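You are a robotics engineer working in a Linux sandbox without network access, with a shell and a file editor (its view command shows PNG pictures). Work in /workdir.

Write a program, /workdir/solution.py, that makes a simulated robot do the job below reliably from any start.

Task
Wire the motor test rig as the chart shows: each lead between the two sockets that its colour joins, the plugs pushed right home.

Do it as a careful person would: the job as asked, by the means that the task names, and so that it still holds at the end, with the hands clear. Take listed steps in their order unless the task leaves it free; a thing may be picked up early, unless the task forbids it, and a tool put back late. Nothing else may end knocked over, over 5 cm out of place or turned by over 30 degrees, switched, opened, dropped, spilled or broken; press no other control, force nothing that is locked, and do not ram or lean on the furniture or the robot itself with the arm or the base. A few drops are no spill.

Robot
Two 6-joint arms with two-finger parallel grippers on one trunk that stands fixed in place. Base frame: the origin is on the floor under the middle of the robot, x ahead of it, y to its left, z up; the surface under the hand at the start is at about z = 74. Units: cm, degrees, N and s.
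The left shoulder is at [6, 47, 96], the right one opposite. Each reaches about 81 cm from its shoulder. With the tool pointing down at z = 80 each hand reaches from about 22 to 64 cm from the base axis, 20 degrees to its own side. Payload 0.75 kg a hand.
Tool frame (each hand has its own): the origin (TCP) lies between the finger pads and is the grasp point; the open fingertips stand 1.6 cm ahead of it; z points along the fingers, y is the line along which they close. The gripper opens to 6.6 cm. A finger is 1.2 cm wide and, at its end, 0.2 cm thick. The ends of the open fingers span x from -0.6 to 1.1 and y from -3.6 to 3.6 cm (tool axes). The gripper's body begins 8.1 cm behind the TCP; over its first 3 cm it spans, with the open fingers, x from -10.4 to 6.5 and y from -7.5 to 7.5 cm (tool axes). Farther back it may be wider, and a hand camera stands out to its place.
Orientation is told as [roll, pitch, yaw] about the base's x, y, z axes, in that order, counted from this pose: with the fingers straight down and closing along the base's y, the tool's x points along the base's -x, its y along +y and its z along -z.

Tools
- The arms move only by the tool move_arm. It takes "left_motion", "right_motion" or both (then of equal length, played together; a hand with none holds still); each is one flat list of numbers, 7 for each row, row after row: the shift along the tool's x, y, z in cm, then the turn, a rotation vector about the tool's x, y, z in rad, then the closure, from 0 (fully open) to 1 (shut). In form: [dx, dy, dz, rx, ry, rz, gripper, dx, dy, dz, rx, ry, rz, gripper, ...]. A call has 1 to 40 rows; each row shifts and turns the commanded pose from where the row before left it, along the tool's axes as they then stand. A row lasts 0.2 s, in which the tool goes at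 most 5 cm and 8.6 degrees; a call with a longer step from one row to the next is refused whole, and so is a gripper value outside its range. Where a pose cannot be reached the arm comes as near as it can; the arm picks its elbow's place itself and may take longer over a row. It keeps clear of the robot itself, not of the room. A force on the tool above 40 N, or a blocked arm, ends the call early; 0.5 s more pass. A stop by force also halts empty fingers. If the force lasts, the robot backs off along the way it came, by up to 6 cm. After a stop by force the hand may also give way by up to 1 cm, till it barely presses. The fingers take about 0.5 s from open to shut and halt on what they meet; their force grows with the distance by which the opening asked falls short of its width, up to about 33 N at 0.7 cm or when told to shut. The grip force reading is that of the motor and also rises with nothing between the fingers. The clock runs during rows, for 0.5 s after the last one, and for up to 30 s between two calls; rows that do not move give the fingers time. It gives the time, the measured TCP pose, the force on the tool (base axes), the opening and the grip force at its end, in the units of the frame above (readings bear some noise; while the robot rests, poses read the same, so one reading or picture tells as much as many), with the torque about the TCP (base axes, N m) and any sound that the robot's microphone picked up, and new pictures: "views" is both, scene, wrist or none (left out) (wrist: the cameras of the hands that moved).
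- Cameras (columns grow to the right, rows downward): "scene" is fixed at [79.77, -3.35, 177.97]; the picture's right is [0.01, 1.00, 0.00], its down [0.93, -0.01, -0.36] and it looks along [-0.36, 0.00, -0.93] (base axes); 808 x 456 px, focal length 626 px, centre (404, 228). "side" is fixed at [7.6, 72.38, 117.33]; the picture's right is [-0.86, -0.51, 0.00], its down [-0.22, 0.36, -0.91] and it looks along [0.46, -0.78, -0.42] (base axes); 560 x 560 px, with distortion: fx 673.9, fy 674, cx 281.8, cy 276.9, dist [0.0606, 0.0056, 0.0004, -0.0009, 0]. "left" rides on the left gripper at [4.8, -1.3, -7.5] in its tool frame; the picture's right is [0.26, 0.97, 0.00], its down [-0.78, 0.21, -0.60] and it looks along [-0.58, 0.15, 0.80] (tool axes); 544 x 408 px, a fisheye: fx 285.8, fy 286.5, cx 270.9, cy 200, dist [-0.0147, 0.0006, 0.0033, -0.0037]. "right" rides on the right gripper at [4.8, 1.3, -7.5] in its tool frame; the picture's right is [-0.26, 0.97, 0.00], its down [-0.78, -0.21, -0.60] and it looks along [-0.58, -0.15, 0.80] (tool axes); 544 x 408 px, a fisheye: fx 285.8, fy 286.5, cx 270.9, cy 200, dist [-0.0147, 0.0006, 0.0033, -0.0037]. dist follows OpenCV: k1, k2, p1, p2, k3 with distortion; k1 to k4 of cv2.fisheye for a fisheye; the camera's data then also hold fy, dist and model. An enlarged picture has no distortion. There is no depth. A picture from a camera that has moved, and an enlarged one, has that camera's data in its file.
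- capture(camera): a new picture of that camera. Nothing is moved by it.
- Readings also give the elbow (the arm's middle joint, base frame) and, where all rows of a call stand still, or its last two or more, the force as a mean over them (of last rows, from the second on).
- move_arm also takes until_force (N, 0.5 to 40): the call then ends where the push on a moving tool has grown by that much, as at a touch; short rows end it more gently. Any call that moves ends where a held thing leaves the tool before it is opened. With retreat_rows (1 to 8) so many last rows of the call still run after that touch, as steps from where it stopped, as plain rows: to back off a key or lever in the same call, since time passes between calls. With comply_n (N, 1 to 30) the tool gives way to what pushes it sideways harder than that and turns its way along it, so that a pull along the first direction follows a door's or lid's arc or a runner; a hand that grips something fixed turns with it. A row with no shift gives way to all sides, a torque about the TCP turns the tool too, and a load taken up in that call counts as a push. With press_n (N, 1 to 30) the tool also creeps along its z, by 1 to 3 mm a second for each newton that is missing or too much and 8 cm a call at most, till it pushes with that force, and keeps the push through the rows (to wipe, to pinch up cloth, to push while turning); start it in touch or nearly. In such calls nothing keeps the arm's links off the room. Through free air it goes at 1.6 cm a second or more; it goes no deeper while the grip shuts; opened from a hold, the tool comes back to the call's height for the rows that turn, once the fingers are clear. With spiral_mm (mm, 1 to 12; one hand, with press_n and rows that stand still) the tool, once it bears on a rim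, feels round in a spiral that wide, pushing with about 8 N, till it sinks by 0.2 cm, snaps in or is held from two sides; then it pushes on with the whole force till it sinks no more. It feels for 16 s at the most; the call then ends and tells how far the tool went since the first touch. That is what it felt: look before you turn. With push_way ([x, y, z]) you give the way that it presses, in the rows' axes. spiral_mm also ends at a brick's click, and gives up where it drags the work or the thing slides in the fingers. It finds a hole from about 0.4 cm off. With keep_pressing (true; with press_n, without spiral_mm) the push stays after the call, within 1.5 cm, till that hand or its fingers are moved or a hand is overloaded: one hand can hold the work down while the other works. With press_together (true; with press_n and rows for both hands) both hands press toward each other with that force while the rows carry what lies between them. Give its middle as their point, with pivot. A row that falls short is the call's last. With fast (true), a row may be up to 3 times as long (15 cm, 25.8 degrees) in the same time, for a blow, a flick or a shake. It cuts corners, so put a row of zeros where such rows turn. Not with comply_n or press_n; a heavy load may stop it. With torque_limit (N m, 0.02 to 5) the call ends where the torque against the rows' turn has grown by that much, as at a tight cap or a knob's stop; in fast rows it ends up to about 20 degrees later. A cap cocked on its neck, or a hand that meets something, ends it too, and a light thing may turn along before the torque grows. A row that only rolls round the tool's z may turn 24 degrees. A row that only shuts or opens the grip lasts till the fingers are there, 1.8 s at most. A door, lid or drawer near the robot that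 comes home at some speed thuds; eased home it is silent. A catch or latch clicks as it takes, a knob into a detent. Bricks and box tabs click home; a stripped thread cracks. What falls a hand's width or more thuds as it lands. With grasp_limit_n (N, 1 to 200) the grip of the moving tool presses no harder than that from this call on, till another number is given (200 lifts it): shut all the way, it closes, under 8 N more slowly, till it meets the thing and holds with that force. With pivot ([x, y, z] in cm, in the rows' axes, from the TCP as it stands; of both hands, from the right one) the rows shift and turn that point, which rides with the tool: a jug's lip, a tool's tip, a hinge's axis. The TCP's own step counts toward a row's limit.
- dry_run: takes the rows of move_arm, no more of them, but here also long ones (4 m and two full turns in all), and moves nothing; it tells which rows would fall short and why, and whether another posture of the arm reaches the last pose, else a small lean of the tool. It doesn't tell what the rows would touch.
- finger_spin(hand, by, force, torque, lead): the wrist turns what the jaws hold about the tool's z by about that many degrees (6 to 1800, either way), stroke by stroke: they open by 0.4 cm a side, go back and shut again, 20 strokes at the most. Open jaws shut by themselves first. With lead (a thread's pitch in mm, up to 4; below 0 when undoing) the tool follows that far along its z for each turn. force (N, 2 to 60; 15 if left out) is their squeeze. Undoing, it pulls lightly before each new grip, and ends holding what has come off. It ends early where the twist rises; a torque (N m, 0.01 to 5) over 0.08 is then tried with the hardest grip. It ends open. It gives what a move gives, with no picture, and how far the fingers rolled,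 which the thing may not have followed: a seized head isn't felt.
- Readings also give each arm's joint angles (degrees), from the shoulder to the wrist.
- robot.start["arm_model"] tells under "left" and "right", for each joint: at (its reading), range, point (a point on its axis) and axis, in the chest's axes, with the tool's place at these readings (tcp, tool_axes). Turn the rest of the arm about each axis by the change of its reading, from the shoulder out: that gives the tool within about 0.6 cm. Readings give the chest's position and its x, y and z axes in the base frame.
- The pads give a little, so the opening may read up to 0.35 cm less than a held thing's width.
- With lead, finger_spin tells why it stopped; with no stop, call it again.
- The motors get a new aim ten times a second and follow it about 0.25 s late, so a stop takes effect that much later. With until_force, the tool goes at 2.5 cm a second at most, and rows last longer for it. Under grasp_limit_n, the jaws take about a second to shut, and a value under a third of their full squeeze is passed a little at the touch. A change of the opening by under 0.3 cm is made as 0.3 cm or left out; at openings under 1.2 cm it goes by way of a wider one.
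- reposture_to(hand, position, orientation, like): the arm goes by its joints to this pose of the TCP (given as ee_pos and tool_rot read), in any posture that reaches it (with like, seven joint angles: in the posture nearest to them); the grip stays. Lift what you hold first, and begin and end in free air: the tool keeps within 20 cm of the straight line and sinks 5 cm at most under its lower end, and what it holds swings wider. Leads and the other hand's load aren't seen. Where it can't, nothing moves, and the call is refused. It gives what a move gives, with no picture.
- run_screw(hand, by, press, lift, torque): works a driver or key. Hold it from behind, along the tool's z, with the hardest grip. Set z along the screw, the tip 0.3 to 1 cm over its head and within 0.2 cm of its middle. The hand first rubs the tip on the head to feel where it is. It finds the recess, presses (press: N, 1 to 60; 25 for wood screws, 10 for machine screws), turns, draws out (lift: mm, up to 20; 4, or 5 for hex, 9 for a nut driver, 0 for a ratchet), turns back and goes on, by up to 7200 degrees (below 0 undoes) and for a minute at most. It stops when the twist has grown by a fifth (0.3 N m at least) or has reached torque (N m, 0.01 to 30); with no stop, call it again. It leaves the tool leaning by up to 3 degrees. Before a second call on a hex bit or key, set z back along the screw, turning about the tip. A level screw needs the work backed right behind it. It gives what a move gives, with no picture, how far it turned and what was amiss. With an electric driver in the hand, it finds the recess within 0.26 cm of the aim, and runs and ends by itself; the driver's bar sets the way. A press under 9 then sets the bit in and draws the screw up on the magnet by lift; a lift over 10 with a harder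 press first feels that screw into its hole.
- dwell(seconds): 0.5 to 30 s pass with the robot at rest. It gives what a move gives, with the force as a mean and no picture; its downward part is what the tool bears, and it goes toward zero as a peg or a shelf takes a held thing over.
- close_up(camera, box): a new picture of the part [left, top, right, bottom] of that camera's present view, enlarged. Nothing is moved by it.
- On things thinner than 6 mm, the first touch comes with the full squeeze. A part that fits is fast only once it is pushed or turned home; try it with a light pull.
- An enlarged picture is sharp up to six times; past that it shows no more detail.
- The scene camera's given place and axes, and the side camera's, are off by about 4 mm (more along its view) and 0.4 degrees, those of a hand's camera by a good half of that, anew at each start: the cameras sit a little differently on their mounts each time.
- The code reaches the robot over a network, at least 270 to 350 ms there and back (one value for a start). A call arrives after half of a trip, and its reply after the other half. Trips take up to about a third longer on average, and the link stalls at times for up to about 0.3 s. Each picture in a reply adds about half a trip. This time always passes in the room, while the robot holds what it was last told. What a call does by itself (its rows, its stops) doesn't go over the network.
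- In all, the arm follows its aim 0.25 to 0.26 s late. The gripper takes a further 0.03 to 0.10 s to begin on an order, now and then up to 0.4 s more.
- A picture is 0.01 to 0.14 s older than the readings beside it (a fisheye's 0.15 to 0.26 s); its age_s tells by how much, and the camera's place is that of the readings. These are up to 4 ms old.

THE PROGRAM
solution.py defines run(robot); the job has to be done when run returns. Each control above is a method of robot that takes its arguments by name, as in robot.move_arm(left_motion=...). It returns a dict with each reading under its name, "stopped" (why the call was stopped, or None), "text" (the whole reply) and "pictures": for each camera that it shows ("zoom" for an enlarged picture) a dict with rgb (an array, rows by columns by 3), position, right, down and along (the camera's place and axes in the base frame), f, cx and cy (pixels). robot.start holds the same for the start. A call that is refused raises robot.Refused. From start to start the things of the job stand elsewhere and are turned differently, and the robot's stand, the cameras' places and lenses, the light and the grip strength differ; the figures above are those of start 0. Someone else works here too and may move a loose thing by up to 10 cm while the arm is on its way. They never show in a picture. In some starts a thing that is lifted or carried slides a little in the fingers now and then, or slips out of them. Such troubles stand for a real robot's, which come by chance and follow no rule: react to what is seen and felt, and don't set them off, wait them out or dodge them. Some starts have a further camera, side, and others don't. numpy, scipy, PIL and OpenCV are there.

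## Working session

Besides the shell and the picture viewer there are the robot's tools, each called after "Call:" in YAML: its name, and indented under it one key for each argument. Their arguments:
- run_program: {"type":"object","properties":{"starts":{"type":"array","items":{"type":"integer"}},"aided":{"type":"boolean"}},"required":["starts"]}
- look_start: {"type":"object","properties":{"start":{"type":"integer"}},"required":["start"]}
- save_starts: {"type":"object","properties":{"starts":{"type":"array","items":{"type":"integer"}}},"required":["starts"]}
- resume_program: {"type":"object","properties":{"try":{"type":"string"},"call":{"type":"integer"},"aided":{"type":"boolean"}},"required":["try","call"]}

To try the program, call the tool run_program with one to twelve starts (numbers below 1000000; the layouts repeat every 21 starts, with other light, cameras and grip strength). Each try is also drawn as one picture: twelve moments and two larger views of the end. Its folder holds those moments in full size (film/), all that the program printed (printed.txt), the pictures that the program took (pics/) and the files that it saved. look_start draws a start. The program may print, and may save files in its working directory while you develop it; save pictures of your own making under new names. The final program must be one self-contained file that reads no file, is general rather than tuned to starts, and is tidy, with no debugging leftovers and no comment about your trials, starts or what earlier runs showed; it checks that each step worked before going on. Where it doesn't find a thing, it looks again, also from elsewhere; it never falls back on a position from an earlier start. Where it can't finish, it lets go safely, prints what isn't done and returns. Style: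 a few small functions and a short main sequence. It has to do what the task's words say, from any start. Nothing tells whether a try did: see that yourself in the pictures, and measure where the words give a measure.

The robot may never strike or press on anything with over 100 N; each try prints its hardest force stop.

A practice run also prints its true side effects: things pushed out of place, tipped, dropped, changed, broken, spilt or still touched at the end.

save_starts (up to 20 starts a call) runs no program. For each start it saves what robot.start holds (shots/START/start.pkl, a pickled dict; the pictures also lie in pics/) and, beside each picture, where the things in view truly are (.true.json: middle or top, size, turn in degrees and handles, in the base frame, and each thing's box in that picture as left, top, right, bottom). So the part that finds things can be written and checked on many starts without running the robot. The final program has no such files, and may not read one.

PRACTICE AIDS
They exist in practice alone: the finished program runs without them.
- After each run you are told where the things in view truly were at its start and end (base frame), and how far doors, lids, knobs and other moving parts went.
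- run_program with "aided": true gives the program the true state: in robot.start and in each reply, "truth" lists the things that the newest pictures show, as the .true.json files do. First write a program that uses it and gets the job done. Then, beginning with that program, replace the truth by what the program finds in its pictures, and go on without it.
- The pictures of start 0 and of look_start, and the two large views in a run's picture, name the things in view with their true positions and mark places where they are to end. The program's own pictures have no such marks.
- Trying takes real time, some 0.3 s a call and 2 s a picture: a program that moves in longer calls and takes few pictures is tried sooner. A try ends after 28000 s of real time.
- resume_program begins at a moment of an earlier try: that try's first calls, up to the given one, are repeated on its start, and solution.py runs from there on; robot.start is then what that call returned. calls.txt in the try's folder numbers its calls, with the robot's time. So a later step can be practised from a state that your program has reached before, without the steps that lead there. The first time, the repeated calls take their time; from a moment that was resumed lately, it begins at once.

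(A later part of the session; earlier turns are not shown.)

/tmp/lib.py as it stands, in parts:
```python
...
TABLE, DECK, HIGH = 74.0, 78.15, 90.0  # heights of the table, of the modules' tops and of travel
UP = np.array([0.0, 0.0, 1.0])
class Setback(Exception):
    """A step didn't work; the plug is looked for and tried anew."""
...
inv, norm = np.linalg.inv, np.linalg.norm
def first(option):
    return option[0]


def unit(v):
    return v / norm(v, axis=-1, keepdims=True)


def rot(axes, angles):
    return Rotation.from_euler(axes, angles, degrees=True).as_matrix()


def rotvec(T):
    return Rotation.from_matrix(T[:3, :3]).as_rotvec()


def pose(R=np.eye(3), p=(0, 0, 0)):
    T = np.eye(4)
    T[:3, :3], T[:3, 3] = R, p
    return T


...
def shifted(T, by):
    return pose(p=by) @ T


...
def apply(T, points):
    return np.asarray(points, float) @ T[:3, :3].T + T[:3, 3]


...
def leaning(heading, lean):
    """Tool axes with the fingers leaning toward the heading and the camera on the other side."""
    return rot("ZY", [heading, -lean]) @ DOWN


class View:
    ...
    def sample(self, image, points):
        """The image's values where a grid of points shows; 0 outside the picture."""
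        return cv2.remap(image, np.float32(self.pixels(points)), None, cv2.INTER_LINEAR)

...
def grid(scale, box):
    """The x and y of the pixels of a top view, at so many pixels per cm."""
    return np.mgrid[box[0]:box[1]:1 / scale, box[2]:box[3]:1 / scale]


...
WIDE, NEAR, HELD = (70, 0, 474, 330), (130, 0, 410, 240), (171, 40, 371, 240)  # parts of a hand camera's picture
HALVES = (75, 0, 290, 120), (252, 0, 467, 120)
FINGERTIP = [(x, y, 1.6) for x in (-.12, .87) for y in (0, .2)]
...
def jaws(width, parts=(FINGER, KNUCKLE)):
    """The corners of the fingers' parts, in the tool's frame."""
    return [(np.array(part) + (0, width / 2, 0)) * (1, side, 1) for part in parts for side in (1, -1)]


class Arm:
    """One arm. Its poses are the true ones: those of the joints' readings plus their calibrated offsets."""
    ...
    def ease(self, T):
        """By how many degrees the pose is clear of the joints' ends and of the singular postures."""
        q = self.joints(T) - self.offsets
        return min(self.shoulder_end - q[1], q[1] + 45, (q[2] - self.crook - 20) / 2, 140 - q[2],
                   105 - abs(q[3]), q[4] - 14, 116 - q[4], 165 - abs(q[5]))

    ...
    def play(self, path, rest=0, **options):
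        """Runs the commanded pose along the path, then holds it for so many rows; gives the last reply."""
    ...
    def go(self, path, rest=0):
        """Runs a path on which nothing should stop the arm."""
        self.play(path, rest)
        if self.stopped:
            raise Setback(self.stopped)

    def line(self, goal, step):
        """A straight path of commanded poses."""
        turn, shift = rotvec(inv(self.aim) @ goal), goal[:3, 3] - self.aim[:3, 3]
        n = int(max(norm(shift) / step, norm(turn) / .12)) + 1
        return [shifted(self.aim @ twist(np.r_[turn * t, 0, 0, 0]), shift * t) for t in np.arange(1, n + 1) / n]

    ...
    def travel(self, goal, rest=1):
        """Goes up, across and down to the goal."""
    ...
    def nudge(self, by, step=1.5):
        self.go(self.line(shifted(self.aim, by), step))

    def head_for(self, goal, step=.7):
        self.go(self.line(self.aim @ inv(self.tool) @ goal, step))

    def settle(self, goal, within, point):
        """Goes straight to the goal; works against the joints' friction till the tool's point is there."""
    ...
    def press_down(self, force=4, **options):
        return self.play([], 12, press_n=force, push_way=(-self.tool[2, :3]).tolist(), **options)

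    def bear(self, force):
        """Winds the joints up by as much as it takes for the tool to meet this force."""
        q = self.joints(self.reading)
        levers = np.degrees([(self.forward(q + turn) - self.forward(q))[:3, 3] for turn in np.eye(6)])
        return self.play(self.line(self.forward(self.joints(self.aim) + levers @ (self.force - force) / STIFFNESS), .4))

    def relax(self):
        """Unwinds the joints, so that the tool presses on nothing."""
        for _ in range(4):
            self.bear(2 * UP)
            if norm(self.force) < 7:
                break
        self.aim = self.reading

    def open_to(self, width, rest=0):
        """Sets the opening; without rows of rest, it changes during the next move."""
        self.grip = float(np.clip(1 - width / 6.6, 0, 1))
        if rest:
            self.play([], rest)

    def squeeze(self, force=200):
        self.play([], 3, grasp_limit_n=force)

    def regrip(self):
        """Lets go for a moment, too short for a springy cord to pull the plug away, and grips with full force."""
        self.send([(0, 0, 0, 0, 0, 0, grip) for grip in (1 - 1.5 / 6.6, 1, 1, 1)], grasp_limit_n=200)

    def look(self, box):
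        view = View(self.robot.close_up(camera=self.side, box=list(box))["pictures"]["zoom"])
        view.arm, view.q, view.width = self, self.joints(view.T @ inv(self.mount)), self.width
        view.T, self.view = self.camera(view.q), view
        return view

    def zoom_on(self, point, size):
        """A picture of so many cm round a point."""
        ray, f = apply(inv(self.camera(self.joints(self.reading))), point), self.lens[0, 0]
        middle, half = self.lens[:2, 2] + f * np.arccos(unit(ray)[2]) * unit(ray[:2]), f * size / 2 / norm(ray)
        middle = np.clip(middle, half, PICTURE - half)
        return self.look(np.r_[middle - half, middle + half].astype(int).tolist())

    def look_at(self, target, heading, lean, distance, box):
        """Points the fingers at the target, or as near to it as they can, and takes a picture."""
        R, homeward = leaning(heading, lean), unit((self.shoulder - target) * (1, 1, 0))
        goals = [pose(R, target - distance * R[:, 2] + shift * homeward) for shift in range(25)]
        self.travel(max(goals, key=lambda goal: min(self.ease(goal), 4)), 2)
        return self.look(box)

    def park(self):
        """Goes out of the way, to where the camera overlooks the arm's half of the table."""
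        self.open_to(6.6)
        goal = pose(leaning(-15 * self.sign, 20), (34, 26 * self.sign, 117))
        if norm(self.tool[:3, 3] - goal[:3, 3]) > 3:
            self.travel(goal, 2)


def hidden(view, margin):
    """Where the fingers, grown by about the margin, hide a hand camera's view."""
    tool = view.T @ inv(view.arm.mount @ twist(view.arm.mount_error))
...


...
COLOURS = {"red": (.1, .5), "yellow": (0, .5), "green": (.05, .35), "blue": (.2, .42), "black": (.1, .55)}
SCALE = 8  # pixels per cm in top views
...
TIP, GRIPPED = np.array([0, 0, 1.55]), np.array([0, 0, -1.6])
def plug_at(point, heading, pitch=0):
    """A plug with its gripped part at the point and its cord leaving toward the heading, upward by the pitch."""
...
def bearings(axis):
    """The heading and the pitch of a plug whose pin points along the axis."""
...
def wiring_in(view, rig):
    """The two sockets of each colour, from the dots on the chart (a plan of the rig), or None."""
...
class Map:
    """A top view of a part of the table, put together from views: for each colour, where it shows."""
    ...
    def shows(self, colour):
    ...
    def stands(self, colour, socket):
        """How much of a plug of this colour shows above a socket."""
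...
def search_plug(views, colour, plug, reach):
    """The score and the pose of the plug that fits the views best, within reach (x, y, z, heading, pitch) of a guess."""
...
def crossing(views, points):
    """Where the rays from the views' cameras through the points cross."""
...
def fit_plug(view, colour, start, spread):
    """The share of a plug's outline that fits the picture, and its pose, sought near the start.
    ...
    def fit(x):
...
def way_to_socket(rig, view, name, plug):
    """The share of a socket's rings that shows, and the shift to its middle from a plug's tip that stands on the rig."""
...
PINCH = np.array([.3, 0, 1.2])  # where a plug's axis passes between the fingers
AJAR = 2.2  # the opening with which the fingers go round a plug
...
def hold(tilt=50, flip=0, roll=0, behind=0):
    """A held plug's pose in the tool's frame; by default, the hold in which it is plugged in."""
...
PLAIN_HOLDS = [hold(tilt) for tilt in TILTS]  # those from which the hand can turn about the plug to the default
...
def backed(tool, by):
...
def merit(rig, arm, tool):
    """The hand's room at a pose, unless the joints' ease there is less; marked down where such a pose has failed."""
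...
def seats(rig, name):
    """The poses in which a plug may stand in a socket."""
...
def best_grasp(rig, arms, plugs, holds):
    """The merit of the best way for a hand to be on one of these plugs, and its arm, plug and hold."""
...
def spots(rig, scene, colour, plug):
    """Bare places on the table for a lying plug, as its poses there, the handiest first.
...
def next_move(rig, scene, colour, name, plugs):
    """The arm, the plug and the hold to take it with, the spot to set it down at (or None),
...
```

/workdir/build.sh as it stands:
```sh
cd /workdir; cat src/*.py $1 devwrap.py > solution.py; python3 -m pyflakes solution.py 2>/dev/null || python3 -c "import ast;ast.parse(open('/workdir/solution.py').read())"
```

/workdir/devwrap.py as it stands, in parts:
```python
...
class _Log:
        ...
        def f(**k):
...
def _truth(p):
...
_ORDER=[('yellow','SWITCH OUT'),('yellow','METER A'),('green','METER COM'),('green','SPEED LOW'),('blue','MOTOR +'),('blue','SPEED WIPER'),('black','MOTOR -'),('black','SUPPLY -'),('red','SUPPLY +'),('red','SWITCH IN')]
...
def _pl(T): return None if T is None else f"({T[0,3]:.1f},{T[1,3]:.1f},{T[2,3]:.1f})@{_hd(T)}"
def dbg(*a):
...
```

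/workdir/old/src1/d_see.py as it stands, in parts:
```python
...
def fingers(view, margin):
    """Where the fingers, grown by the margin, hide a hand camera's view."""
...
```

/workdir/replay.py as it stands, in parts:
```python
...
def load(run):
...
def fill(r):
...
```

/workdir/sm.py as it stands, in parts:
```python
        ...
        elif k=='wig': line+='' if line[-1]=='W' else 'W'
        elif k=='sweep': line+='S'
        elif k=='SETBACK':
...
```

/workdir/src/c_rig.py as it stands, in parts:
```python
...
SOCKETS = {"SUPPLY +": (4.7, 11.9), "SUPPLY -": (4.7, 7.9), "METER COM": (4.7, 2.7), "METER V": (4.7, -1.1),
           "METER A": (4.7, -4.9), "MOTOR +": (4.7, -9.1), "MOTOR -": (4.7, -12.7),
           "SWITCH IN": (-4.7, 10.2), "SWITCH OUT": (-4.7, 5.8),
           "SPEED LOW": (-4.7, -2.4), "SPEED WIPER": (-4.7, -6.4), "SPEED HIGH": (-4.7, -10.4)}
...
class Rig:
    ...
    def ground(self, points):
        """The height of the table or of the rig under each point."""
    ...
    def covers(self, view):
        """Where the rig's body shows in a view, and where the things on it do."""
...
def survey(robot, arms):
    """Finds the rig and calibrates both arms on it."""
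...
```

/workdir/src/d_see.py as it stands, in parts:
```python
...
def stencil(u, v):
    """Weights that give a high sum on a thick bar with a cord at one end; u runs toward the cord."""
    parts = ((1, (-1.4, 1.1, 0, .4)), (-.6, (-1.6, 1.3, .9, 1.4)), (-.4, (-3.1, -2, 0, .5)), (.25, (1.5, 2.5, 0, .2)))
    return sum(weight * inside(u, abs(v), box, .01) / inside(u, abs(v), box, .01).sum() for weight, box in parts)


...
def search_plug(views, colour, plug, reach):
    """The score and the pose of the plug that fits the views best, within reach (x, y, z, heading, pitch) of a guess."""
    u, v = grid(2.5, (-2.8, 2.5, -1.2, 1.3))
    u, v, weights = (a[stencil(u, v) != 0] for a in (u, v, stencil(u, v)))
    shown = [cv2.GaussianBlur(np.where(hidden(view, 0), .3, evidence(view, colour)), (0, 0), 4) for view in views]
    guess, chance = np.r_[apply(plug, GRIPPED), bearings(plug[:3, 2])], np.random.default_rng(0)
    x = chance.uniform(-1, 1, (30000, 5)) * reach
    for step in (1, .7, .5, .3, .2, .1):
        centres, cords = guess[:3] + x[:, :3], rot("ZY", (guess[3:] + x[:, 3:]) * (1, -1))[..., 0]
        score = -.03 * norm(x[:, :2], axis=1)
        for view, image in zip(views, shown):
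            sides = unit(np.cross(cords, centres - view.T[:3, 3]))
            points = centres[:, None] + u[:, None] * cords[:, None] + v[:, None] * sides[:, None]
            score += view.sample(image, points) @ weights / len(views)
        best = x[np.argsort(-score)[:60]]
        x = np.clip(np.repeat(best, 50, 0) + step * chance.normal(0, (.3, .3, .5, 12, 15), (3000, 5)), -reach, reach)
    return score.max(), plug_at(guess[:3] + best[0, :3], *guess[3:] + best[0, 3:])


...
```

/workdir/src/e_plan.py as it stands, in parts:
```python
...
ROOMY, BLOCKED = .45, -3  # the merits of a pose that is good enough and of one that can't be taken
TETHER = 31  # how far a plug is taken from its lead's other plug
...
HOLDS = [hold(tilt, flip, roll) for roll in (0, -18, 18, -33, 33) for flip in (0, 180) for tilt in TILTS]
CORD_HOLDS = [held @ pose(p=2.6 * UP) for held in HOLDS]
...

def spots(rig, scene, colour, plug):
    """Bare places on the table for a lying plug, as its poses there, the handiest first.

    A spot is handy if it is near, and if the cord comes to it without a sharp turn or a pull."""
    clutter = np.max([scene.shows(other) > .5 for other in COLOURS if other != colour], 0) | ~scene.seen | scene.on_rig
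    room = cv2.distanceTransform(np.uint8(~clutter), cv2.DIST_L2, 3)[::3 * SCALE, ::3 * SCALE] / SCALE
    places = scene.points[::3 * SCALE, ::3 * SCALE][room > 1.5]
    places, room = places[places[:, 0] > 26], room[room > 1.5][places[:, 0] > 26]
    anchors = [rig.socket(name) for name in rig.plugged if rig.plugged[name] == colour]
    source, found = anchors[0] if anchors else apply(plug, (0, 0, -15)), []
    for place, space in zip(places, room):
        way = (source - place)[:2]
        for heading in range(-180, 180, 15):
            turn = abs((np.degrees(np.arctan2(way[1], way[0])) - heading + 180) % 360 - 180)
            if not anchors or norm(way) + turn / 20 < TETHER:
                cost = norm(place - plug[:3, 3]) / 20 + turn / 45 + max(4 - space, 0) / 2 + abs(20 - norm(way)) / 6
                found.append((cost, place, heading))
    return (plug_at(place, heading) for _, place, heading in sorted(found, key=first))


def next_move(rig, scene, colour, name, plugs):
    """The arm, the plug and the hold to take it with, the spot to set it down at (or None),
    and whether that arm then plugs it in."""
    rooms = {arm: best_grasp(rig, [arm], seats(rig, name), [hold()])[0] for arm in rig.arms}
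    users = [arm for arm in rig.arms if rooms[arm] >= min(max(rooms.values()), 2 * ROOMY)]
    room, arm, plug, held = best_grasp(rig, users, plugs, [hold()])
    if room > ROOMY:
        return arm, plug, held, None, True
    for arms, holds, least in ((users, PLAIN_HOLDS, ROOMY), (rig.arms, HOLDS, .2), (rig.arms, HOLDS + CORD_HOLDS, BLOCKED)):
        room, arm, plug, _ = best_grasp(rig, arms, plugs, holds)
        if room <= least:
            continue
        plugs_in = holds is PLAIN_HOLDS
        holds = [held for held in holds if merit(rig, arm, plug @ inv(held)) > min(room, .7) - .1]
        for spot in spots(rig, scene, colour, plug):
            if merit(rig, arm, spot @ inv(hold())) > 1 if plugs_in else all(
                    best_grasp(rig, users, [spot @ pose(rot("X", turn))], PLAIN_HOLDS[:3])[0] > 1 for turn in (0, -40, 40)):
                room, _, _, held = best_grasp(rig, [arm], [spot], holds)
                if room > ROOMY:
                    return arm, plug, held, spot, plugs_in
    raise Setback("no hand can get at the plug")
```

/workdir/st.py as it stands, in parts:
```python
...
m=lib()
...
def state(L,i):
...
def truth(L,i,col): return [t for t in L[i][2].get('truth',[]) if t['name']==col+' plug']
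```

```bash
cd /workdir && cat > src/f_job.py <<'E'


# ---------------------------------------------------------------- finding plugs

# How far a plug may be from where it is expected: reaches for search_plug, and spreads for fit_plug.
ANYHOW, CLOSE = np.array([3.5, 3.5, 2, 180, 45]), np.array([1.5, 1.5, .01, 35, .1])
LOOSE, LYING = np.array([15, 8, 15, .3, .3, .3]), np.array([15, 2, 10, .1, .4, .4])
IN_HAND = np.array([2, 5, 1.5, .25, .1, .6])


def overlook(rig):
    """Parks both hands and maps the table with their cameras."""
    views = []
    for arm in rig.arms:
        arm.park()
    for arm in rig.arms:
        views += [arm.look(box) for box in HALVES]
        x, y = grid(1, (28, 60, -45, 45))
        table = np.dstack([x, y, 0 * x + TABLE])
        arm.table_colour = np.median(np.vstack([
            view.sample(view.rgb, table)[view.sample(np.float32(~hidden(view, .3) & ~rig.covers(view)[0]), table) > .99]
            for view in views[-2:]]), 0)
    return Map(rig, views, (21, 68, rig.T[1, 3] - 45, rig.T[1, 3] + 55))


def read_chart(rig):
    for across, arm in itertools.product((0, -9, 9), rig.arms):
        wiring = wiring_in(arm.look_at(apply(rig.T, (24, across, 7)), -20 * arm.sign, 62, 38, (100, 0, 444, 240)), rig)
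        arm.park()
        if wiring:
            return wiring
    raise Setback("the chart couldn't be read")


def call_up(rig, arm):
    """Clears the way for an arm."""
    for other in rig.arms:
        if other is not arm:
            other.park()


def inspect(rig, colour, point):
    """The pose of a loose plug near a point, from three pictures; its cord may have raised it."""
    point, views = np.r_[point[:2], rig.ground(point) + 1.5], []
    over = max((pose(leaning(heading, lean), (*point[:2], HIGH + 1)) @ pose(p=(back, 0, 0))
                for heading in (-45, 0, 45) for lean in (0, 15, 30) for back in (3, 7)),
               key=lambda T: min(max(arm.ease(T) for arm in rig.arms), 12))
    arm = max(rig.arms, key=lambda arm: arm.ease(over) + 5 * (arm.tool[2, 3] < HIGH))
    call_up(rig, arm)
    arm.open_to(6.6)
    for shift in ((2, 5, 0), (2, -5, 0), (-5, 0, 0)):
        arm.travel(over @ pose(p=shift), 2)
        views.append(arm.zoom_on(point, 12))
    score, plug = search_plug(views, colour, plug_at(point, 0, 30), ANYHOW)
    fits = [(*fit_plug(view, colour, plug, LOOSE), view) for view in views]
    dbg("inspect", score, np.array([f[0] for f in fits]), apply(plug, GRIPPED), bearings(plug[:3, 2]), _truth(apply(plug, GRIPPED) - 2 * UP))
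    fits = [fit for fit in fits if fit[0] > .35]
    if score > .6 and len(fits) > 1:
        _, poses, views = zip(*fits)
        front, rear = (crossing(views, [apply(T, (0, 0, z)) for T in poses]) for z in (0, -3.2))
        heading, pitch = bearings(unit(front - rear))
        dbg("  crossed", (front + rear) / 2, norm(front - rear), heading, pitch)
        if abs(norm(front - rear) - 3.2) < .4:
            return plug_at((front + rear) / 2, heading, pitch * (abs(pitch) > 4))
    return plug if score > .85 else None


def loose_plugs(rig, scene, colour, name):
    """Poses in which to take a plug that isn't home yet."""
    for socket in SOCKETS:
        if socket not in rig.plugged and scene.stands(colour, rig.socket(socket)) > .8:
            return [shifted(seat, .4 * UP) for seat in seats(rig, socket)]
    found = scene.plugs(colour)
    dbg("plugs", colour, *[f"{s:.2f}{_pl(T)}" for s, T in found[:3]])
    found = [T for score, T in found if score > found[0][0] - .15] if colour not in rig.plugged.values() else []
    guesses = [next_move(rig, scene, colour, name, found[:2])[1]] if found else []
    for guess in guesses + [T for _, T in scene.plugs(colour)]:
        plug = inspect(rig, colour, apply(guess, GRIPPED))
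        if plug is not None and all(norm((plug[:3, 3] - rig.socket(socket))) > 1.2 for socket in rig.plugged):
            return [plug]
    raise Setback("no plug is in sight")


def find_near(arm, colour, plug):
    """The pose of a plug that is expected just ahead of the open fingers."""
    view = arm.look(NEAR)
    score, T = search_plug([view], colour, plug, CLOSE)
    share, T = fit_plug(view, colour, T, LYING)
    dbg("near", score, share, T[:3, 3], (inv(plug) @ T)[:3, 3], np.degrees(rotvec(inv(plug) @ T)))
    if share < .35 and score < .8:
        raise Setback("the plug isn't where it seemed to be")
    return plug_at(apply(T, GRIPPED), bearings(T[:3, 2])[0], bearings(plug[:3, 2])[1])


def find_held(arm, colour, held):
    """The pose of the plug in the hand."""
    share, T = fit_plug(arm.look(HELD), colour, arm.tool @ held, IN_HAND)
    change = inv(arm.tool @ hold()) @ T
    dbg("held", share, arm.width, change[:3, 3], np.degrees(rotvec(change)), _truth(T[:3, 3] - 2 * UP))
    if share < .55 or arm.width < .85:
        raise Setback("the plug slipped")
    return inv(arm.tool) @ T


# ---------------------------------------------------------------- handling plugs

def pick(rig, arm, colour, plug, held):
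    """Closes the fingers on a plug; on one that lies flat, with their tips down on what it lies on."""
    call_up(rig, arm)
    rig.tried.append(plug @ inv(held))
    arm.open_to(AJAR + .8)
    arm.travel(backed(plug @ inv(held), 4))
    arm.settle(shifted(plug @ inv(held), 1.5 * UP), .3, PINCH)
    if bearings(plug[:3, 2])[1] < 80:
        plug = find_near(arm, colour, plug)
    tool = plug @ inv(held)
    tips = apply(tool, np.vstack(jaws(AJAR, [FINGERTIP])))
    arm.open_to(AJAR)
    arm.settle(shifted(tool, .5 * UP), .2, PINCH)
    if min(tips[:, 2] - rig.ground(tips)) < .35:
        arm.press_down()
    else:
        arm.settle(backed(tool, -.25), .2, PINCH)
    arm.open_to(0, 4)
    arm.relax()
    dbg("grip", arm.width, (inv(plug) @ arm.tool @ held)[:3, 3], _truth(plug[:3, 3] - 2 * UP))


def set_down(rig, arm, held, spot):
    """Lowers the held plug onto a spot; gives the pose in which it lies."""
    rig.tried.append(spot @ inv(held))
    arm.travel(shifted(spot @ inv(held), 3 * UP))
    arm.settle(shifted(spot @ inv(held), UP), .5, PINCH)
    arm.press_down()
    arm.relax()
    plug = arm.tool @ held
    return plug_at((*apply(plug, GRIPPED)[:2], spot[2, 3]), bearings(plug[:3, 2])[0])


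def turn_grip(arm, plug):
    """Turns the hand about a plug that has been set down, into the default hold, with the lightest of grips."""
    arm.squeeze(3)
    arm.head_for(shifted(plug @ inv(hold()), .3 * UP))
    arm.press_down()
    dbg("turned", arm.width, (inv(plug) @ arm.tool @ hold())[:3, 3], np.degrees(rotvec(inv(plug) @ arm.tool @ hold())), _truth(plug[:3, 3] - 2 * UP))
    arm.regrip()
    dbg("regrip", arm.width, _truth(plug[:3, 3] - 2 * UP))
    arm.relax()


def let_go(arm):
    arm.open_to(AJAR + .3, 2)
    arm.go(arm.line(backed(arm.aim, 5), 1))


def give_up(rig, scene, colour):
    """Frees the hands after a setback; a plug that one of them carries is set down on the table."""
    for arm in rig.arms:
        try:
            point = apply(arm.tool, PINCH)
            if arm.grip == 1 and arm.width > .8 and point[2] > rig.ground(point) + 3:
                spot = next((T for T in spots(rig, scene, colour, arm.tool @ hold()) if merit(rig, arm, T @ inv(hold())) > 1), None)
                if spot is not None:
                    set_down(rig, arm, hold(), spot)
        except Setback:
            pass
        if arm.grip == 1:
            arm.relax()
            arm.open_to(AJAR + .3, 2)
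            arm.play(arm.line(backed(arm.aim, 5), 1))


def hover(arm, held, home, point, within):
    """Brings the held plug, upright as at home, to just over a point; pressed down, it will stray outward to it."""
    inward = unit((arm.shoulder - point) * (1, 1, 0))
    tool = pose(home[:3, :3], point + .12 * inward) @ pose(p=-TIP) @ inv(held)
    arm.head_for(shifted(tool, 1.5 * UP), 1)
    arm.settle(shifted(tool, .3 * UP), within, apply(held, TIP))


def push(arm, held, mouth, forces):
    """Pushes ever harder on a plug whose pin is in its socket, till it snaps in or the fingers slide down it."""
    for step, force in enumerate(forces):
        if arm.snaps or (mouth - apply(arm.tool @ held, TIP))[2] > 1.7:
            break
        arm.bear(rot("Z", 135 * step) @ (5 * (step > 2), 0, force))
        dbg("  bear", force, apply(arm.tool @ held, TIP) - mouth, arm.force, arm.snaps > 0, _truth(mouth))
    arm.relax()


def push_home(arm, held, home, mouth, variant):
    """A tilted plug jams. Let go, it rights itself in the socket, and is taken anew."""
    arm.snaps = 0
    push(arm, held, mouth, (14,))
    for attempt in range(4):
        if arm.snaps:
            break
        tip = apply(arm.tool @ held, TIP)
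        held = hold(behind=2 * variant)
        arm.open_to(AJAR, 3)
        arm.settle(pose(home[:3, :3], (*tip[:2], mouth[2] + .45)) @ inv(held), .15, PINCH)
        arm.open_to(0, 4)
        dbg("regrasp", variant, arm.width, apply(arm.tool @ held, TIP) - mouth, _truth(mouth))
        if arm.width < .2:
            raise Setback("the plug fell out")
        push(arm, held, mouth, (14, 21, 26, 29, 31, 31))
    return arm.snaps


def seat(rig, arm, colour, name):
    """Pushes the held plug home in a socket. Set down beside it first, the tip shows how far off it is."""
    arm.nudge(5 * UP)
    held = find_held(arm, colour, hold())
    home = best_grasp(rig, [arm], seats(rig, name), [held])[2]
    rig.tried.append(home @ inv(held))
    aside = max((.7 * rot("Z", angle)[:, 0] for angle in range(0, 360, 60)),
                key=lambda shift: merit(rig, arm, shifted(home, shift + UP) @ inv(held)))
    arm.travel(shifted(home @ inv(held), 8 * UP), 2)
    for attempt in range(3):
        held = find_held(arm, colour, held)
        dbg("seat", name, merit(rig, arm, home @ inv(held)), np.degrees(np.arctan2(-home[1, 0], -home[0, 0])))
        hover(arm, held, home, home[:3, 3] + aside, .25)
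        arm.press_down()
        held = find_held(arm, colour, held)
        shown, way = way_to_socket(rig, arm.view, name, arm.tool @ held)
        tip = apply(arm.tool @ held, TIP)
        mouth = tip + way if shown > .3 else np.r_[home[:2, 3], tip[2]]
        dbg("way", shown, home[:3, :3].T @ way, home[:3, :3].T @ (mouth - rig.socket(name)), _truth(mouth))
        arm.relax()
        arm.nudge(2 * UP)
        hover(arm, held, home, mouth, .1)
        arm.press_down(6, spiral_mm=3 if shown > .3 else 6)
        dbg("spiral", apply(arm.tool @ held, TIP) - mouth, arm.force, _truth(mouth))
        if (mouth - apply(arm.tool @ held, TIP))[2] > .4:
            if not push_home(arm, held, home, mouth, (len(rig.plugged) + int(rig.T[0, 3] * 100)) % 2):
                break
            rig.plugged[name] = colour
            let_go(arm)
            dbg("DONE", name, _truth(mouth))
            return
        arm.relax()
        arm.nudge(3 * UP)
    raise Setback("the plug didn't snap in")


def plug_in(rig, scene, colour, name):
    """Takes a plug of this colour to the socket, by way of spots on the table where need be."""
    plugs = loose_plugs(rig, scene, colour, name)
    for _ in range(3):
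        arm, plug, held, spot, plugs_in = next_move(rig, scene, colour, name, plugs)
        dbg("MOVE", name, arm.side, _pl(plug), Rotation.from_matrix(held[:3, :3].T).as_euler("ZXY", True).round(), round(merit(rig, arm, plug @ inv(held)), 2), _pl(spot), plugs_in)
        pick(rig, arm, colour, plug, held)
        if not (.9 if plugs_in else .1) < arm.width < 1.3:
            raise Setback("the fingers didn't close on the plug alone")
        if spot is not None:
            plug = set_down(rig, arm, held, spot)
            if plugs_in:
                turn_grip(arm, plug)
        if plugs_in:
            return seat(rig, arm, colour, name)
        let_go(arm)
        rig.tried, plugs = [], [inspect(rig, colour, apply(plug, GRIPPED))]
        if plugs[0] is None:
            break
    raise Setback("the plug didn't stay where it was put")


def wire(rig, order):
    """Fills the sockets in turn; one that resists is put off. Gives those that are left."""
    setbacks = dict.fromkeys(order, 0)
    while True:
        scene = overlook(rig)
        rig.plugged = {name: colour for name, colour in rig.plugged.items() if scene.stands(colour, rig.socket(name)) > .45}
        left = [name for name in order if name not in rig.plugged]
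        name = min(left, key=lambda name: setbacks[name] // 3, default=None)
        if not name or setbacks[name] >= 6:
            return left
        try:
            rig.tried = []
            plug_in(rig, scene, order[name], name)
        except Setback as setback:
            dbg("SETBACK", setback)
            setbacks[name] += 1
            rig.mishaps += rig.tried[-1:]
            give_up(rig, scene, order[name])


def run(robot):
    arms = [Arm(robot, side) for side in ("left", "right")]
    rig = survey(robot, arms)
    overlook(rig)
    dbg(read_chart(rig))
    print("left:", wire(rig, {name: colour for colour, name in _ORDER}))
E
cat >> st.py <<'E'
def overlooks(L): return [i for i in range(3,len(L)) if all(L[j][0]=='close_up' for j in range(i-3,i+1)) and L[i][1]['camera']=='right' and L[i][1]['box']==[252,0,467,120]]
def scene_at(L,i):
    rig=state(L,i); rig.__dict__.setdefault('mishaps',[]); it=iter(range(i-3,i+1))
    class R:
        def close_up(s,**k): return fill(L[next(it)][2])
    for a in rig.arms: a.robot=R(); a.park=lambda:None
    return rig,m.overlook(rig)
E
cat > t_nm.py <<'E'
from st import *
import time,re
for spec in sys.argv[1:]:
    run,i,col,name=spec.split(':'); L=load('runs/'+run); i=max(j for j in overlooks(L) if j<=int(i)); rig,scene=scene_at(L,i)
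    P=scene.plugs(col)[0][1]; t=time.time()
    try:
        arm,plug,held,spot,pi=m.next_move(rig,scene,col,name,[P]); print(spec,arm.side,plug[:3,3],spot is not None and (spot[:3,3],m.bearings(spot[:3,2])),pi,round(time.time()-t,1))
    except m.Setback as e: print(spec,e,round(time.time()-t,1))
E
python3 t_nm.py "021_start19:1165:black:SUPPLY -" "021_start0:764:black:SUPPLY -" "025_start9:207:blue:SPEED WIPER" "025_start4:77:yellow:METER A"
```

```text
021_start19:1165:black:SUPPLY - right [ 42.9  -20.96  74.55] (array([ 34.45, -23.13,  74.55]), array([15.,  0.])) False 0.4
021_start0:764:black:SUPPLY - no hand can get at the plug 2.8
025_start9:207:blue:SPEED WIPER right [ 53.58 -31.52  74.55] (array([ 44.2 , -43.25,  74.55]), array([60.,  0.])) False 0.4
025_start4:77:yellow:METER A left [55.75 14.17 74.55] (array([31.61,  2.87, 74.55]), array([-30.,   0.])) False 0.4
```

```bash
cd /workdir && cat > /tmp/t.py <<'E'
from st import *
L=load('runs/021_start0'); i=max(j for j in overlooks(L) if j<=764); rig,scene=scene_at(L,i); col='black'; name='SUPPLY -'
P=scene.plugs(col)[0][1]
print({a.side:m.best_grasp(rig,[a],m.seats(rig,name),[m.hold()])[0] for a in rig.arms}, rig.plugged, rig.socket('MOTOR -'))
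r,arm,plug,_=m.best_grasp(rig,rig.arms,[P],m.HOLDS); print(r,arm.side)
H=[h for h in m.HOLDS if m.merit(rig,arm,plug@m.inv(h))>min(r,.7)-.1]; print([m.Rotation.from_matrix(h[:3,:3].T).as_euler('ZXY',True).round() for h in H])
n=0
for s in m.spots(rig,scene,col,plug):
    a=m.best_grasp(rig,[arm],[s],H)[0]; b=[min(m.best_grasp(rig,[u],[s@m.pose(m.rot('X',t))],m.PLAIN_HOLDS[:3])[0] for t in (0,-40,40)) for u in rig.arms]
    if b[0]>0 and n<12: n+=1; print(s[:3,3],m.bearings(s[:3,2]),round(a,2),np.round(b,2))
E
python3 /tmp/t.py 2>&1 || PYTHONPATH=. python3 /tmp/t.py
```

```text
{'left': np.float64(1.2059006214306125), 'right': np.float64(0.8931819368063432)} {'SWITCH OUT': 'yellow', 'METER A': 'yellow', 'METER COM': 'green', 'SPEED LOW': 'green', 'MOTOR +': 'blue', 'SPEED WIPER': 'blue', 'MOTOR -': 'black'} [ 55.42 -23.02  78.15]
0.6902866432486245 right
[array([-162.,    0.,  130.])]
[34.87 -3.21 74.55] [-45.   0.] -3.84 [0.53 1.52]
[34.61 -3.54 74.55] [-30.   0.] -2.49 [0.47 1.52]
[35.2  -2.96 74.55] [-60.   0.] -3.82 [0.55 1.31]
[38.2   0.04 74.55] [-60.   0.] -3.78 [0.37 0.47]
[37.87 -0.21 74.55] [-45.   0.] -3.8 [0.85 0.97]
[34.87 -0.21 74.55] [-45.   0.] -3.81 [1.29 1.39]
[34.45 -3.93 74.55] [-15.   0.] -3.62 [0.37 1.52]
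[35.59 -2.8  74.55] [-75.   0.] -4.22 [0.53 0.27]
[38.59  0.2  74.55] [-75.   0.] -4.18 [0.38 0.22]
[37.61 -0.54 74.55] [-30.   0.] -3.83 [0.81 1.08]
[35.2   0.04 74.55] [-60.   0.] -3.79 [1.3 1.3]
[38.2   3.04 74.55] [-60.   0.] -3.76 [ 1.49 -3.18]
```

```bash
cd /workdir && python3 - <<'E'
p='src/e_plan.py'; s=open(p).read()
a=s.index('def spots(')
s=s[:a]+'''def spots(rig, scene, colour, plug):
    """Bare places on the table for a lying plug, as costs, points and headings, the cheapest first.

    A spot is cheap if it is near, and if the cord comes to it without a sharp turn or a pull."""
    clutter = np.max([scene.shows(other) > .5 for other in COLOURS if other != colour], 0) | ~scene.seen | scene.on_rig
    room = cv2.distanceTransform(np.uint8(~clutter), cv2.DIST_L2, 3)[::3 * SCALE, ::3 * SCALE].ravel() / SCALE
    places = scene.points[::3 * SCALE, ::3 * SCALE].reshape(-1, 3)
    anchors = [rig.socket(name) for name in rig.plugged if rig.plugged[name] == colour]
    source, found = anchors[0] if anchors else apply(plug, (0, 0, -15)), []
    for (place, space), heading in itertools.product(zip(places, room), range(-180, 180, 15)):
        way = (source - place)[:2]
        turn = abs((np.degrees(np.arctan2(way[1], way[0])) - heading + 180) % 360 - 180)
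        if space > 1.5 and place[0] > 26 and not (anchors and norm(way) + turn / 20 > TETHER):
            cost = norm(place - plug[:3, 3]) / 20 + turn / 45 + max(4 - space, 0) / 2 + abs(20 - norm(way)) / 6
            found.append((cost, place, heading))
    return sorted(found, key=first)


def best_spot(rig, places, arm, holds, rating):
    """The spot at which an arm had best set a plug down, and the hold for that; the rating tells how good
    a spot is for the step after."""
    best = np.inf, None, None
    for cost, place, heading in places:
        if cost > best[0]:
            break
        room, _, spot, held = best_grasp(rig, [arm], [plug_at(place, heading)], holds)
        if room > ROOMY:
            best = min(best, (cost + 4 * max(1 - rating(spot), 0), spot, held), key=first)
    return best[1:]


def next_move(rig, scene, colour, name, plugs):
    """The arm, the plug and the hold to take it with, the spot to set it down at (or None),
    and whether that arm then plugs it in."""
    rooms = {arm: best_grasp(rig, [arm], seats(rig, name), [hold()])[0] for arm in rig.arms}
    users = [arm for arm in rig.arms if rooms[arm] >= min(max(rooms.values()), .7)]
    room, arm, plug, held = best_grasp(rig, users, plugs, [hold()])
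    if room > ROOMY:
        return arm, plug, held, None, True

    def for_turning(spot):
        return merit(rig, arm, spot @ inv(hold()))

    def for_users(spot):
        return min(best_grasp(rig, users, [spot @ pose(rot("X", turn))], PLAIN_HOLDS[:3])[0] for turn in (0, -40, 40))

    for arms, holds, least, rating in ((users, PLAIN_HOLDS, ROOMY, for_turning), (rig.arms, HOLDS, .2, for_users),
                                       (rig.arms, HOLDS + CORD_HOLDS, BLOCKED, for_users)):
        room, arm, plug, _ = best_grasp(rig, arms, plugs, holds)
        if room > least:
            holds = [held for held in holds if merit(rig, arm, plug @ inv(held)) > min(room, .7) - .1]
            spot, held = best_spot(rig, spots(rig, scene, colour, plug), arm, holds, rating)
            if spot is not None and (rating is for_users or rating(spot) > ROOMY):
                return arm, plug, held, spot, rating is for_turning
    raise Setback("no hand can get at the plug")
'''
open(p,'w').write(s)
p='src/f_job.py'; s=open(p).read()
old=s[s.index('                spot = next((T for T'):s.index('                if spot is not None:\n                    set_down(rig, arm, hold(), spot)')]
s=s.replace(old,'                spot = best_spot(rig, spots(rig, scene, colour, arm.tool @ hold()), arm, [hold()], lambda _: 1)[0]\n')
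open(p,'w').write(s)
E
python3 t_nm.py "021_start19:1165:black:SUPPLY -" "021_start0:764:black:SUPPLY -" "025_start9:207:blue:SPEED WIPER" "025_start4:77:yellow:METER A" "025_start9:28:yellow:SWITCH OUT" "021_start9:1227:black:SUPPLY -"
cat > /tmp/t.py <<'E'
from st import *
import time
m.dbg=lambda *a: print(*[np.round(x,2) if not isinstance(x,str) else x for x in a]); m._truth=lambda p:''
for run,calls,col in (('025_start4',(97,99),'yellow'),('025_start9',(206-1,209),'blue'),('025_start11',(316,320),'blue'),('025_start9',(157,160),'blue')):
    L=load('runs/'+run); vs=[view(L,c)[2] for c in calls]
    for v in vs: v.arm.table_colour=state(L,calls[-1]).arms[v.arm.side=='right'].table_colour
    T=[t for t in truth(L,calls[-1],col) if t['tilt']>20]; t0=T[-1]; print(run,[(t['centre'],t['tilt']) for t in T])
    t=time.time(); p=np.array(t0['centre'])+(1,1,0); p[2]=75.5
    s,P=m.search_plug(vs,col,m.plug_at(p,0,30),m.ANYHOW); print('  ',round(s,2),m.apply(P,(0,0,-1.08)),m.bearings(P[:3,2]),round(time.time()-t,2))
    F=[m.fit_plug(v,col,P,m.LOOSE) for v in vs]; f,r=(m.crossing(vs,[m.apply(T,(0,0,z)) for _,T in F]) for z in (0,-3.2))
    print('  ',[round(x[0],2) for x in F],f+(r-f)*1.08/3.2,m.norm(f-r),m.bearings(m.unit(f-r)),round(time.time()-t,2))
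E
PYTHONPATH=. python3 /tmp/t.py
```

```text
021_start19:1165:black:SUPPLY - right [ 42.9  -20.96  74.55] (array([ 34.45, -23.13,  74.55]), array([15.,  0.])) False 0.5
021_start0:764:black:SUPPLY - right [ 60.34 -40.01  74.55] (array([ 54.  , -44.94,  74.55]), array([90.,  0.])) True 0.3
025_start9:207:blue:SPEED WIPER right [ 53.58 -31.52  74.55] (array([ 44.2 , -43.25,  74.55]), array([60.,  0.])) False 0.4
025_start4:77:yellow:METER A left [55.75 14.17 74.55] (array([31.61,  2.87, 74.55]), array([-30.,   0.])) False 1.2
025_start9:28:yellow:SWITCH OUT left [41.77 17.14 74.55] (array([34.4 , 18.14, 74.55]), array([-0.,  0.])) True 0.7
021_start9:1227:black:SUPPLY - right [ 51.29 -29.01  74.55] (array([ 35.2 , -25.42,  74.55]), array([-60.,   0.])) False 0.4Traceback (most recent call last):
  File "/tmp/t.py", line 1, in <module>
    from st import *
  File "/workdir/st.py", line 1, in <module>
    from replay import *
  File "/workdir/replay.py", line 1, in <module>
    import pickle,glob,cv2,numpy as np,types,sys,os
ModuleNotFoundError: No module named 'cv2'
```

```bash
cd /workdir && cp /tmp/t.py t_tmp.py && python3 t_tmp.py
```

```text
025_start4 [([34.8, -0.6, 75.7], 53)]
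   1.19 [35.05 -0.53 74.18] [-29.37 -15.  ] 0.37
   [np.float64(0.59), np.float64(0.48)] [34.93 -0.41 75.04] 2.658101286611868 [-28.15  -2.12] 0.69
025_start9 [([54.2, -31.3, 74.9], 74)]
   0.59 [ 54.48 -30.63  73.67] [ 29.1 -15. ] 0.3
   [np.float64(0.0), np.float64(0.85)] [ 54.49 -30.65  73.65] 3.2200810164191127 [ 28.91 -15.09] 0.5
025_start11 [([55.2, -21.5, 75.9], 47)]
   0.58 [ 55.37 -21.03  75.48] [76.95 -8.52] 0.29
   [np.float64(0.0), np.float64(0.71)] [ 55.38 -20.96  75.53] 3.2838933110151998 [78.42 -6.16] 0.49
025_start9 [([53.9, -32.9, 74.6], 90), ([53.9, -37.1, 74.6], 90)]
   1.17 [ 54.7  -36.75  73.65] [ -4.08 -15.  ] 0.29
   [np.float64(0.68), np.float64(0.73)] [ 54.67 -36.69  74.  ] 3.1995719737697743 [ -0.1  -12.15] 0.61
```

```bash
cd /workdir && python3 - <<'E'
def sub(path, old, new, count=1):
    s=open(path).read(); assert old in s, (path, old[:50]); open(path,'w').write(s.replace(old,new,count))
p='src/d_see.py'
sub(p,"parts = ((1, (-1.4, 1.1, 0, .4)), (-.6, (-1.6, 1.3, .9, 1.4)), (-.4, (-3.1, -2, 0, .5)), (.25, (1.5, 2.5, 0, .2)))",
"parts = ((1, (-1.5, 1.1, 0, .45)), (-.7, (-1.5, 2.4, .7, 1.1)), (-.5, (-2.4, -1.75, 0, .5)),\n             (.25, (1.4, 2.4, 0, .15)), (-.25, (1.45, 2.4, .45, .65)))")
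sub(p,"u, v = grid(2.5, (-2.8, 2.5, -1.2, 1.3))","u, v = grid(4, (-2.25, 2.3, -1, 1.1)) * np.array([1, .9])[:, None, None]")
sub(p,"x = chance.uniform(-1, 1, (30000, 5)) * reach","x = chance.uniform(-1, 1, (20000, 5)) * reach")
E
sed -i 's/(206-1,209)/(209,209)/; s/(316,320)/(320,320)/; s/^    F=.*/    F=[m.fit_plug(v,col,P,m.LOOSE) for v in vs]; f,r=(m.apply(F[-1][1],(0,0,z)) for z in (0,-3.2))/' t_tmp.py; python3 t_tmp.py
cat > t_rank.py <<'E'
from st import *
rows=[]
for run in sys.argv[1:]:
    L=load('runs/'+run); O=overlooks(L)
    for i in O[::max(1,len(O)//6)]:
        rig,scene=scene_at(L,i)
        for col in m.COLOURS:
            T={tuple(t['centre']):t for j in range(i-3,i+1) for t in truth(L,j,col) if t['tilt']>15}
            F=scene.plugs(col); used=set()
            for c,t in T.items():
                k=next((k for k,(s,P) in enumerate(F) if np.linalg.norm(m.apply(P,(0,0,-1.1))[:2]-c[:2])<2.5),None); used.add(k)
                fa=max([s for kk,(s,P) in enumerate(F) if all(np.linalg.norm(m.apply(P,(0,0,-1.1))[:2]-cc[:2])>2.5 for cc in T)],default=0)
                rows.append((F[k][0] if k is not None else 0,fa,k,run,i,col,c,t['tilt']))
s=np.array([r[:2] for r in rows]); print(len(rows),np.percentile(s[:,0],[5,25,50]),np.percentile(s[:,1],[50,75,95,100]))
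seen=set()
for r in rows:
    if r[0]<r[1]+.1 and r[6] not in seen: seen.add(r[6]); print(np.round(r[:2],2),*r[2:])
E
python3 t_rank.py 021_start19 021_start3 021_start9 025_start3 025_start11 025_start7
```

```text
025_start4 [([34.8, -0.6, 75.7], 53)]
   1.12 [34.84 -0.29 75.78] [-26.65  26.63] 0.62
   [np.float64(0.75), np.float64(0.78)] [34.9  -0.34 75.84] 3.200000000000003 [-26.24  32.69] 0.87
025_start9 [([54.2, -31.3, 74.9], 74)]
   1.05 [ 54.85 -31.09  74.98] [22.02 -0.3 ] 0.48
   [np.float64(0.73), np.float64(0.73)] [ 54.88 -31.05  74.88] 3.2000000000000024 [21.79  2.86] 0.7
025_start11 [([55.2, -21.5, 75.9], 47)]
   1.06 [ 55.55 -21.23  75.96] [64.49 19.54] 0.5
   [np.float64(0.74), np.float64(0.74)] [ 55.49 -21.09  75.77] 3.2 [61.67 24.12] 0.73
025_start9 [([53.9, -32.9, 74.6], 90), ([53.9, -37.1, 74.6], 90)]
   1.04 [ 54.65 -36.68  74.15] [ 2.41 14.12] 0.57
   [np.float64(0.76), np.float64(0.63)] [ 54.7  -36.67  74.13] 3.200000000000001 [ 3.19 11.08] 0.86
323 [1.05 1.14 1.18] [0.53 0.56 0.66 0.81]
```

```bash
cd /workdir && cat > /tmp/e4.py <<'E'


def run(robot):
    arms = [Arm(robot, side) for side in ("left", "right")]
    rig = survey(robot, arms)
    print("left:", wire(rig, {name: colour for colour, name in _ORDER[4:6]}))
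E
sed -i "s/        elif k=='sweep': line+='S'/        elif k=='regrasp': line+='RS'[int(w[2])]\n        elif k=='inspect': line+=' i'/; s/line+=f\" {w\[0\]}{w\[4\]/line+=f\"{w[0]}{w[4]/; s/\"no plug\":'noplug'/\"no plug\":'noplug',\"the plug didn't stay\":'gone',\"the plug fell\":'fell'/" sm.py; sh build.sh /tmp/e4.py
```

```text
(no output)
```

Call:
run_program:
  starts: [9,11,3]
  aided: true

```text
start 9: the program ran to its end; ended at 439 s after 235 calls; force stops 1, the hardest at 40 N; side effects: none; picture: runs/026_start9/film.png
truly, at the start (base frame, cm): red lead middle [60.7, 28.1, 74.2]; red plug middle [49.7, 30.5, 74.6], turned -91.0 degrees; red plug middle [49.6, 26.3, 74.6], turned -91.0 degrees; yellow lead middle [53.9, 15.6, 74.2]; yellow plug middle [42.7, 16.5, 74.6], turned -84.0 degrees; yellow plug middle [43.2, 12.3, 74.6], turned -84.0 degrees; green lead middle [58.8, 7.9, 74.2]; green plug middle [47.6, 8.4, 74.6], turned -82.0 degrees; green plug middle [48.2, 4.2, 74.6], turned -82.0 degrees; blue lead middle [62.4, -36.4, 74.3]; blue plug middle [53.9, -32.9, 74.6], turned -90.0 degrees; blue plug middle [53.9, -37.1, 74.6], turned -90.0 degrees; black lead middle [53.3, -48.7, 74.2]; black plug middle [42.3, -46.7, 74.6], turned -90.0 degrees; black plug middle [42.3, -50.8, 74.6], turned -90.0 degrees
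truly, at the end (base frame, cm): red lead middle [60.7, 28.1, 74.2]; red plug middle [49.7, 30.5, 74.6], turned -91.0 degrees; red plug middle [49.6, 26.3, 74.6], turned -91.0 degrees; yellow lead middle [53.9, 15.6, 74.2]; yellow plug middle [42.7, 16.5, 74.6], turned -84.0 degrees; yellow plug middle [43.2, 12.3, 74.6], turned -84.0 degrees; green lead middle [58.8, 7.9, 74.2]; green plug middle [47.6, 8.4, 74.6], turned -82.0 degrees; green plug middle [48.2, 4.2, 74.6], turned -82.0 degrees; blue lead middle [46.8, -23.6, 84.9]; blue plug middle [44.6, -21.6, 79.3], turned -48.0 degrees; blue plug middle [54.0, -24.2, 79.3], turned 146.0 degrees; black lead middle [53.3, -48.7, 74.2]; black plug middle [42.3, -46.7, 74.6], turned -90.0 degrees; black plug middle [42.3, -50.8, 74.6], turned -90.0 degrees
left: []

start 11: the program ran to its end; ended at 370 s after 192 calls; force stops 0; side effects: none; picture: runs/026_start11/film.png
truly, at the start (base frame, cm): red lead middle [65.7, 32.2, 74.2]; red plug middle [56.4, 38.6, 74.6], turned -114.0 degrees; red plug middle [54.7, 34.7, 74.6], turned -114.0 degrees; yellow lead middle [62.3, 18.4, 74.2]; yellow plug middle [54.0, 26.0, 74.6], turned -121.0 degrees; yellow plug middle [51.8, 22.4, 74.6], turned -121.0 degrees; green lead middle [46.0, 11.9, 74.9]; green plug middle [35.3, 15.0, 74.6], turned -92.0 degrees; green plug middle [35.1, 10.8, 74.6], turned -92.0 degrees; blue lead middle [63.7, -27.4, 74.2]; blue plug middle [54.7, -25.0, 74.6], turned -94.0 degrees; blue plug middle [54.4, -29.2, 74.6], turned -94.0 degrees; black lead middle [53.8, -32.5, 74.2]; black plug middle [42.5, -32.9, 74.6], turned -53.0 degrees; black plug middle [45.0, -36.3, 74.6], turned -53.0 degrees
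truly, at the end (base frame, cm): red lead middle [65.7, 32.2, 74.2]; red plug middle [56.4, 38.6, 74.6], turned -114.0 degrees; red plug middle [54.7, 34.7, 74.6], turned -114.0 degrees; yellow lead middle [62.3, 18.4, 74.2]; yellow plug middle [54.0, 26.0, 74.6], turned -121.0 degrees; yellow plug middle [51.8, 22.4, 74.6], turned -121.0 degrees; green lead middle [46.0, 11.9, 74.9]; green plug middle [35.3, 15.0, 74.6], turned -92.0 degrees; green plug middle [35.1, 10.8, 74.6], turned -92.0 degrees; blue lead middle [51.9, -14.9, 83.4]; blue plug middle [44.6, -11.6, 79.2], turned 169.0 degrees; blue plug middle [54.0, -14.2, 79.3], turned -100.0 degrees; black lead middle [53.8, -32.8, 74.3]; black plug middle [42.5, -32.9, 74.6], turned -54.0 degrees; black plug middle [45.0, -36.3, 74.6], turned -53.0 degrees
left: []

start 3: the program ran to its end; ended at 306 s after 149 calls; force stops 0; side effects: none; picture: runs/026_start3/film.png
truly, at the start (base frame, cm): red lead middle [61.9, 30.9, 74.2]; red plug middle [52.1, 35.9, 74.6], turned -111.0 degrees; red plug middle [50.5, 32.0, 74.6], turned -104.0 degrees; yellow lead middle [45.7, 22.4, 74.2]; yellow plug middle [35.1, 17.9, 74.6], turned -56.0 degrees; yellow plug middle [37.7, 14.7, 74.6], turned -56.0 degrees; green lead middle [54.1, 24.1, 74.3]; green plug middle [43.2, 22.2, 74.6], turned -67.0 degrees; green plug middle [44.5, 18.0, 74.6], turned -68.0 degrees; blue lead middle [61.4, -27.0, 74.2]; blue plug middle [52.5, -24.9, 74.6], turned -77.0 degrees; blue plug middle [53.4, -29.0, 74.6], turned -77.0 degrees; black lead middle [56.5, -46.5, 74.2]; black plug middle [48.6, -38.6, 74.6], turned -124.0 degrees; black plug middle [46.2, -42.1, 74.6], turned -124.0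 degrees; wiring chart middle [77.6, -7.8, 87.3], turned -99.0 degrees
truly, at the end (base frame, cm): red lead middle [61.9, 30.9, 74.2]; red plug middle [52.1, 35.9, 74.6], turned -111.0 degrees; red plug middle [50.5, 32.0, 74.6], turned -104.0 degrees; yellow lead middle [45.7, 22.4, 74.2]; yellow plug middle [35.1, 17.9, 74.6], turned -56.0 degrees; yellow plug middle [37.7, 14.7, 74.6], turned -56.0 degrees; green lead middle [54.1, 24.1, 74.3]; green plug middle [43.2, 22.2, 74.6], turned -67.0 degrees; green plug middle [44.5, 18.0, 74.6], turned -68.0 degrees; blue lead middle [48.2, -16.0, 86.1]; blue plug middle [54.0, -14.2, 79.3], turned -55.0 degrees; blue plug middle [44.6, -11.6, 79.3], turned -98.0 degrees; black lead middle [56.5, -46.5, 74.2]; black plug middle [48.6, -38.6, 74.6], turned -124.0 degrees; black plug middle [46.2, -42.1, 74.6], turned -124.0 degrees
left: []
```

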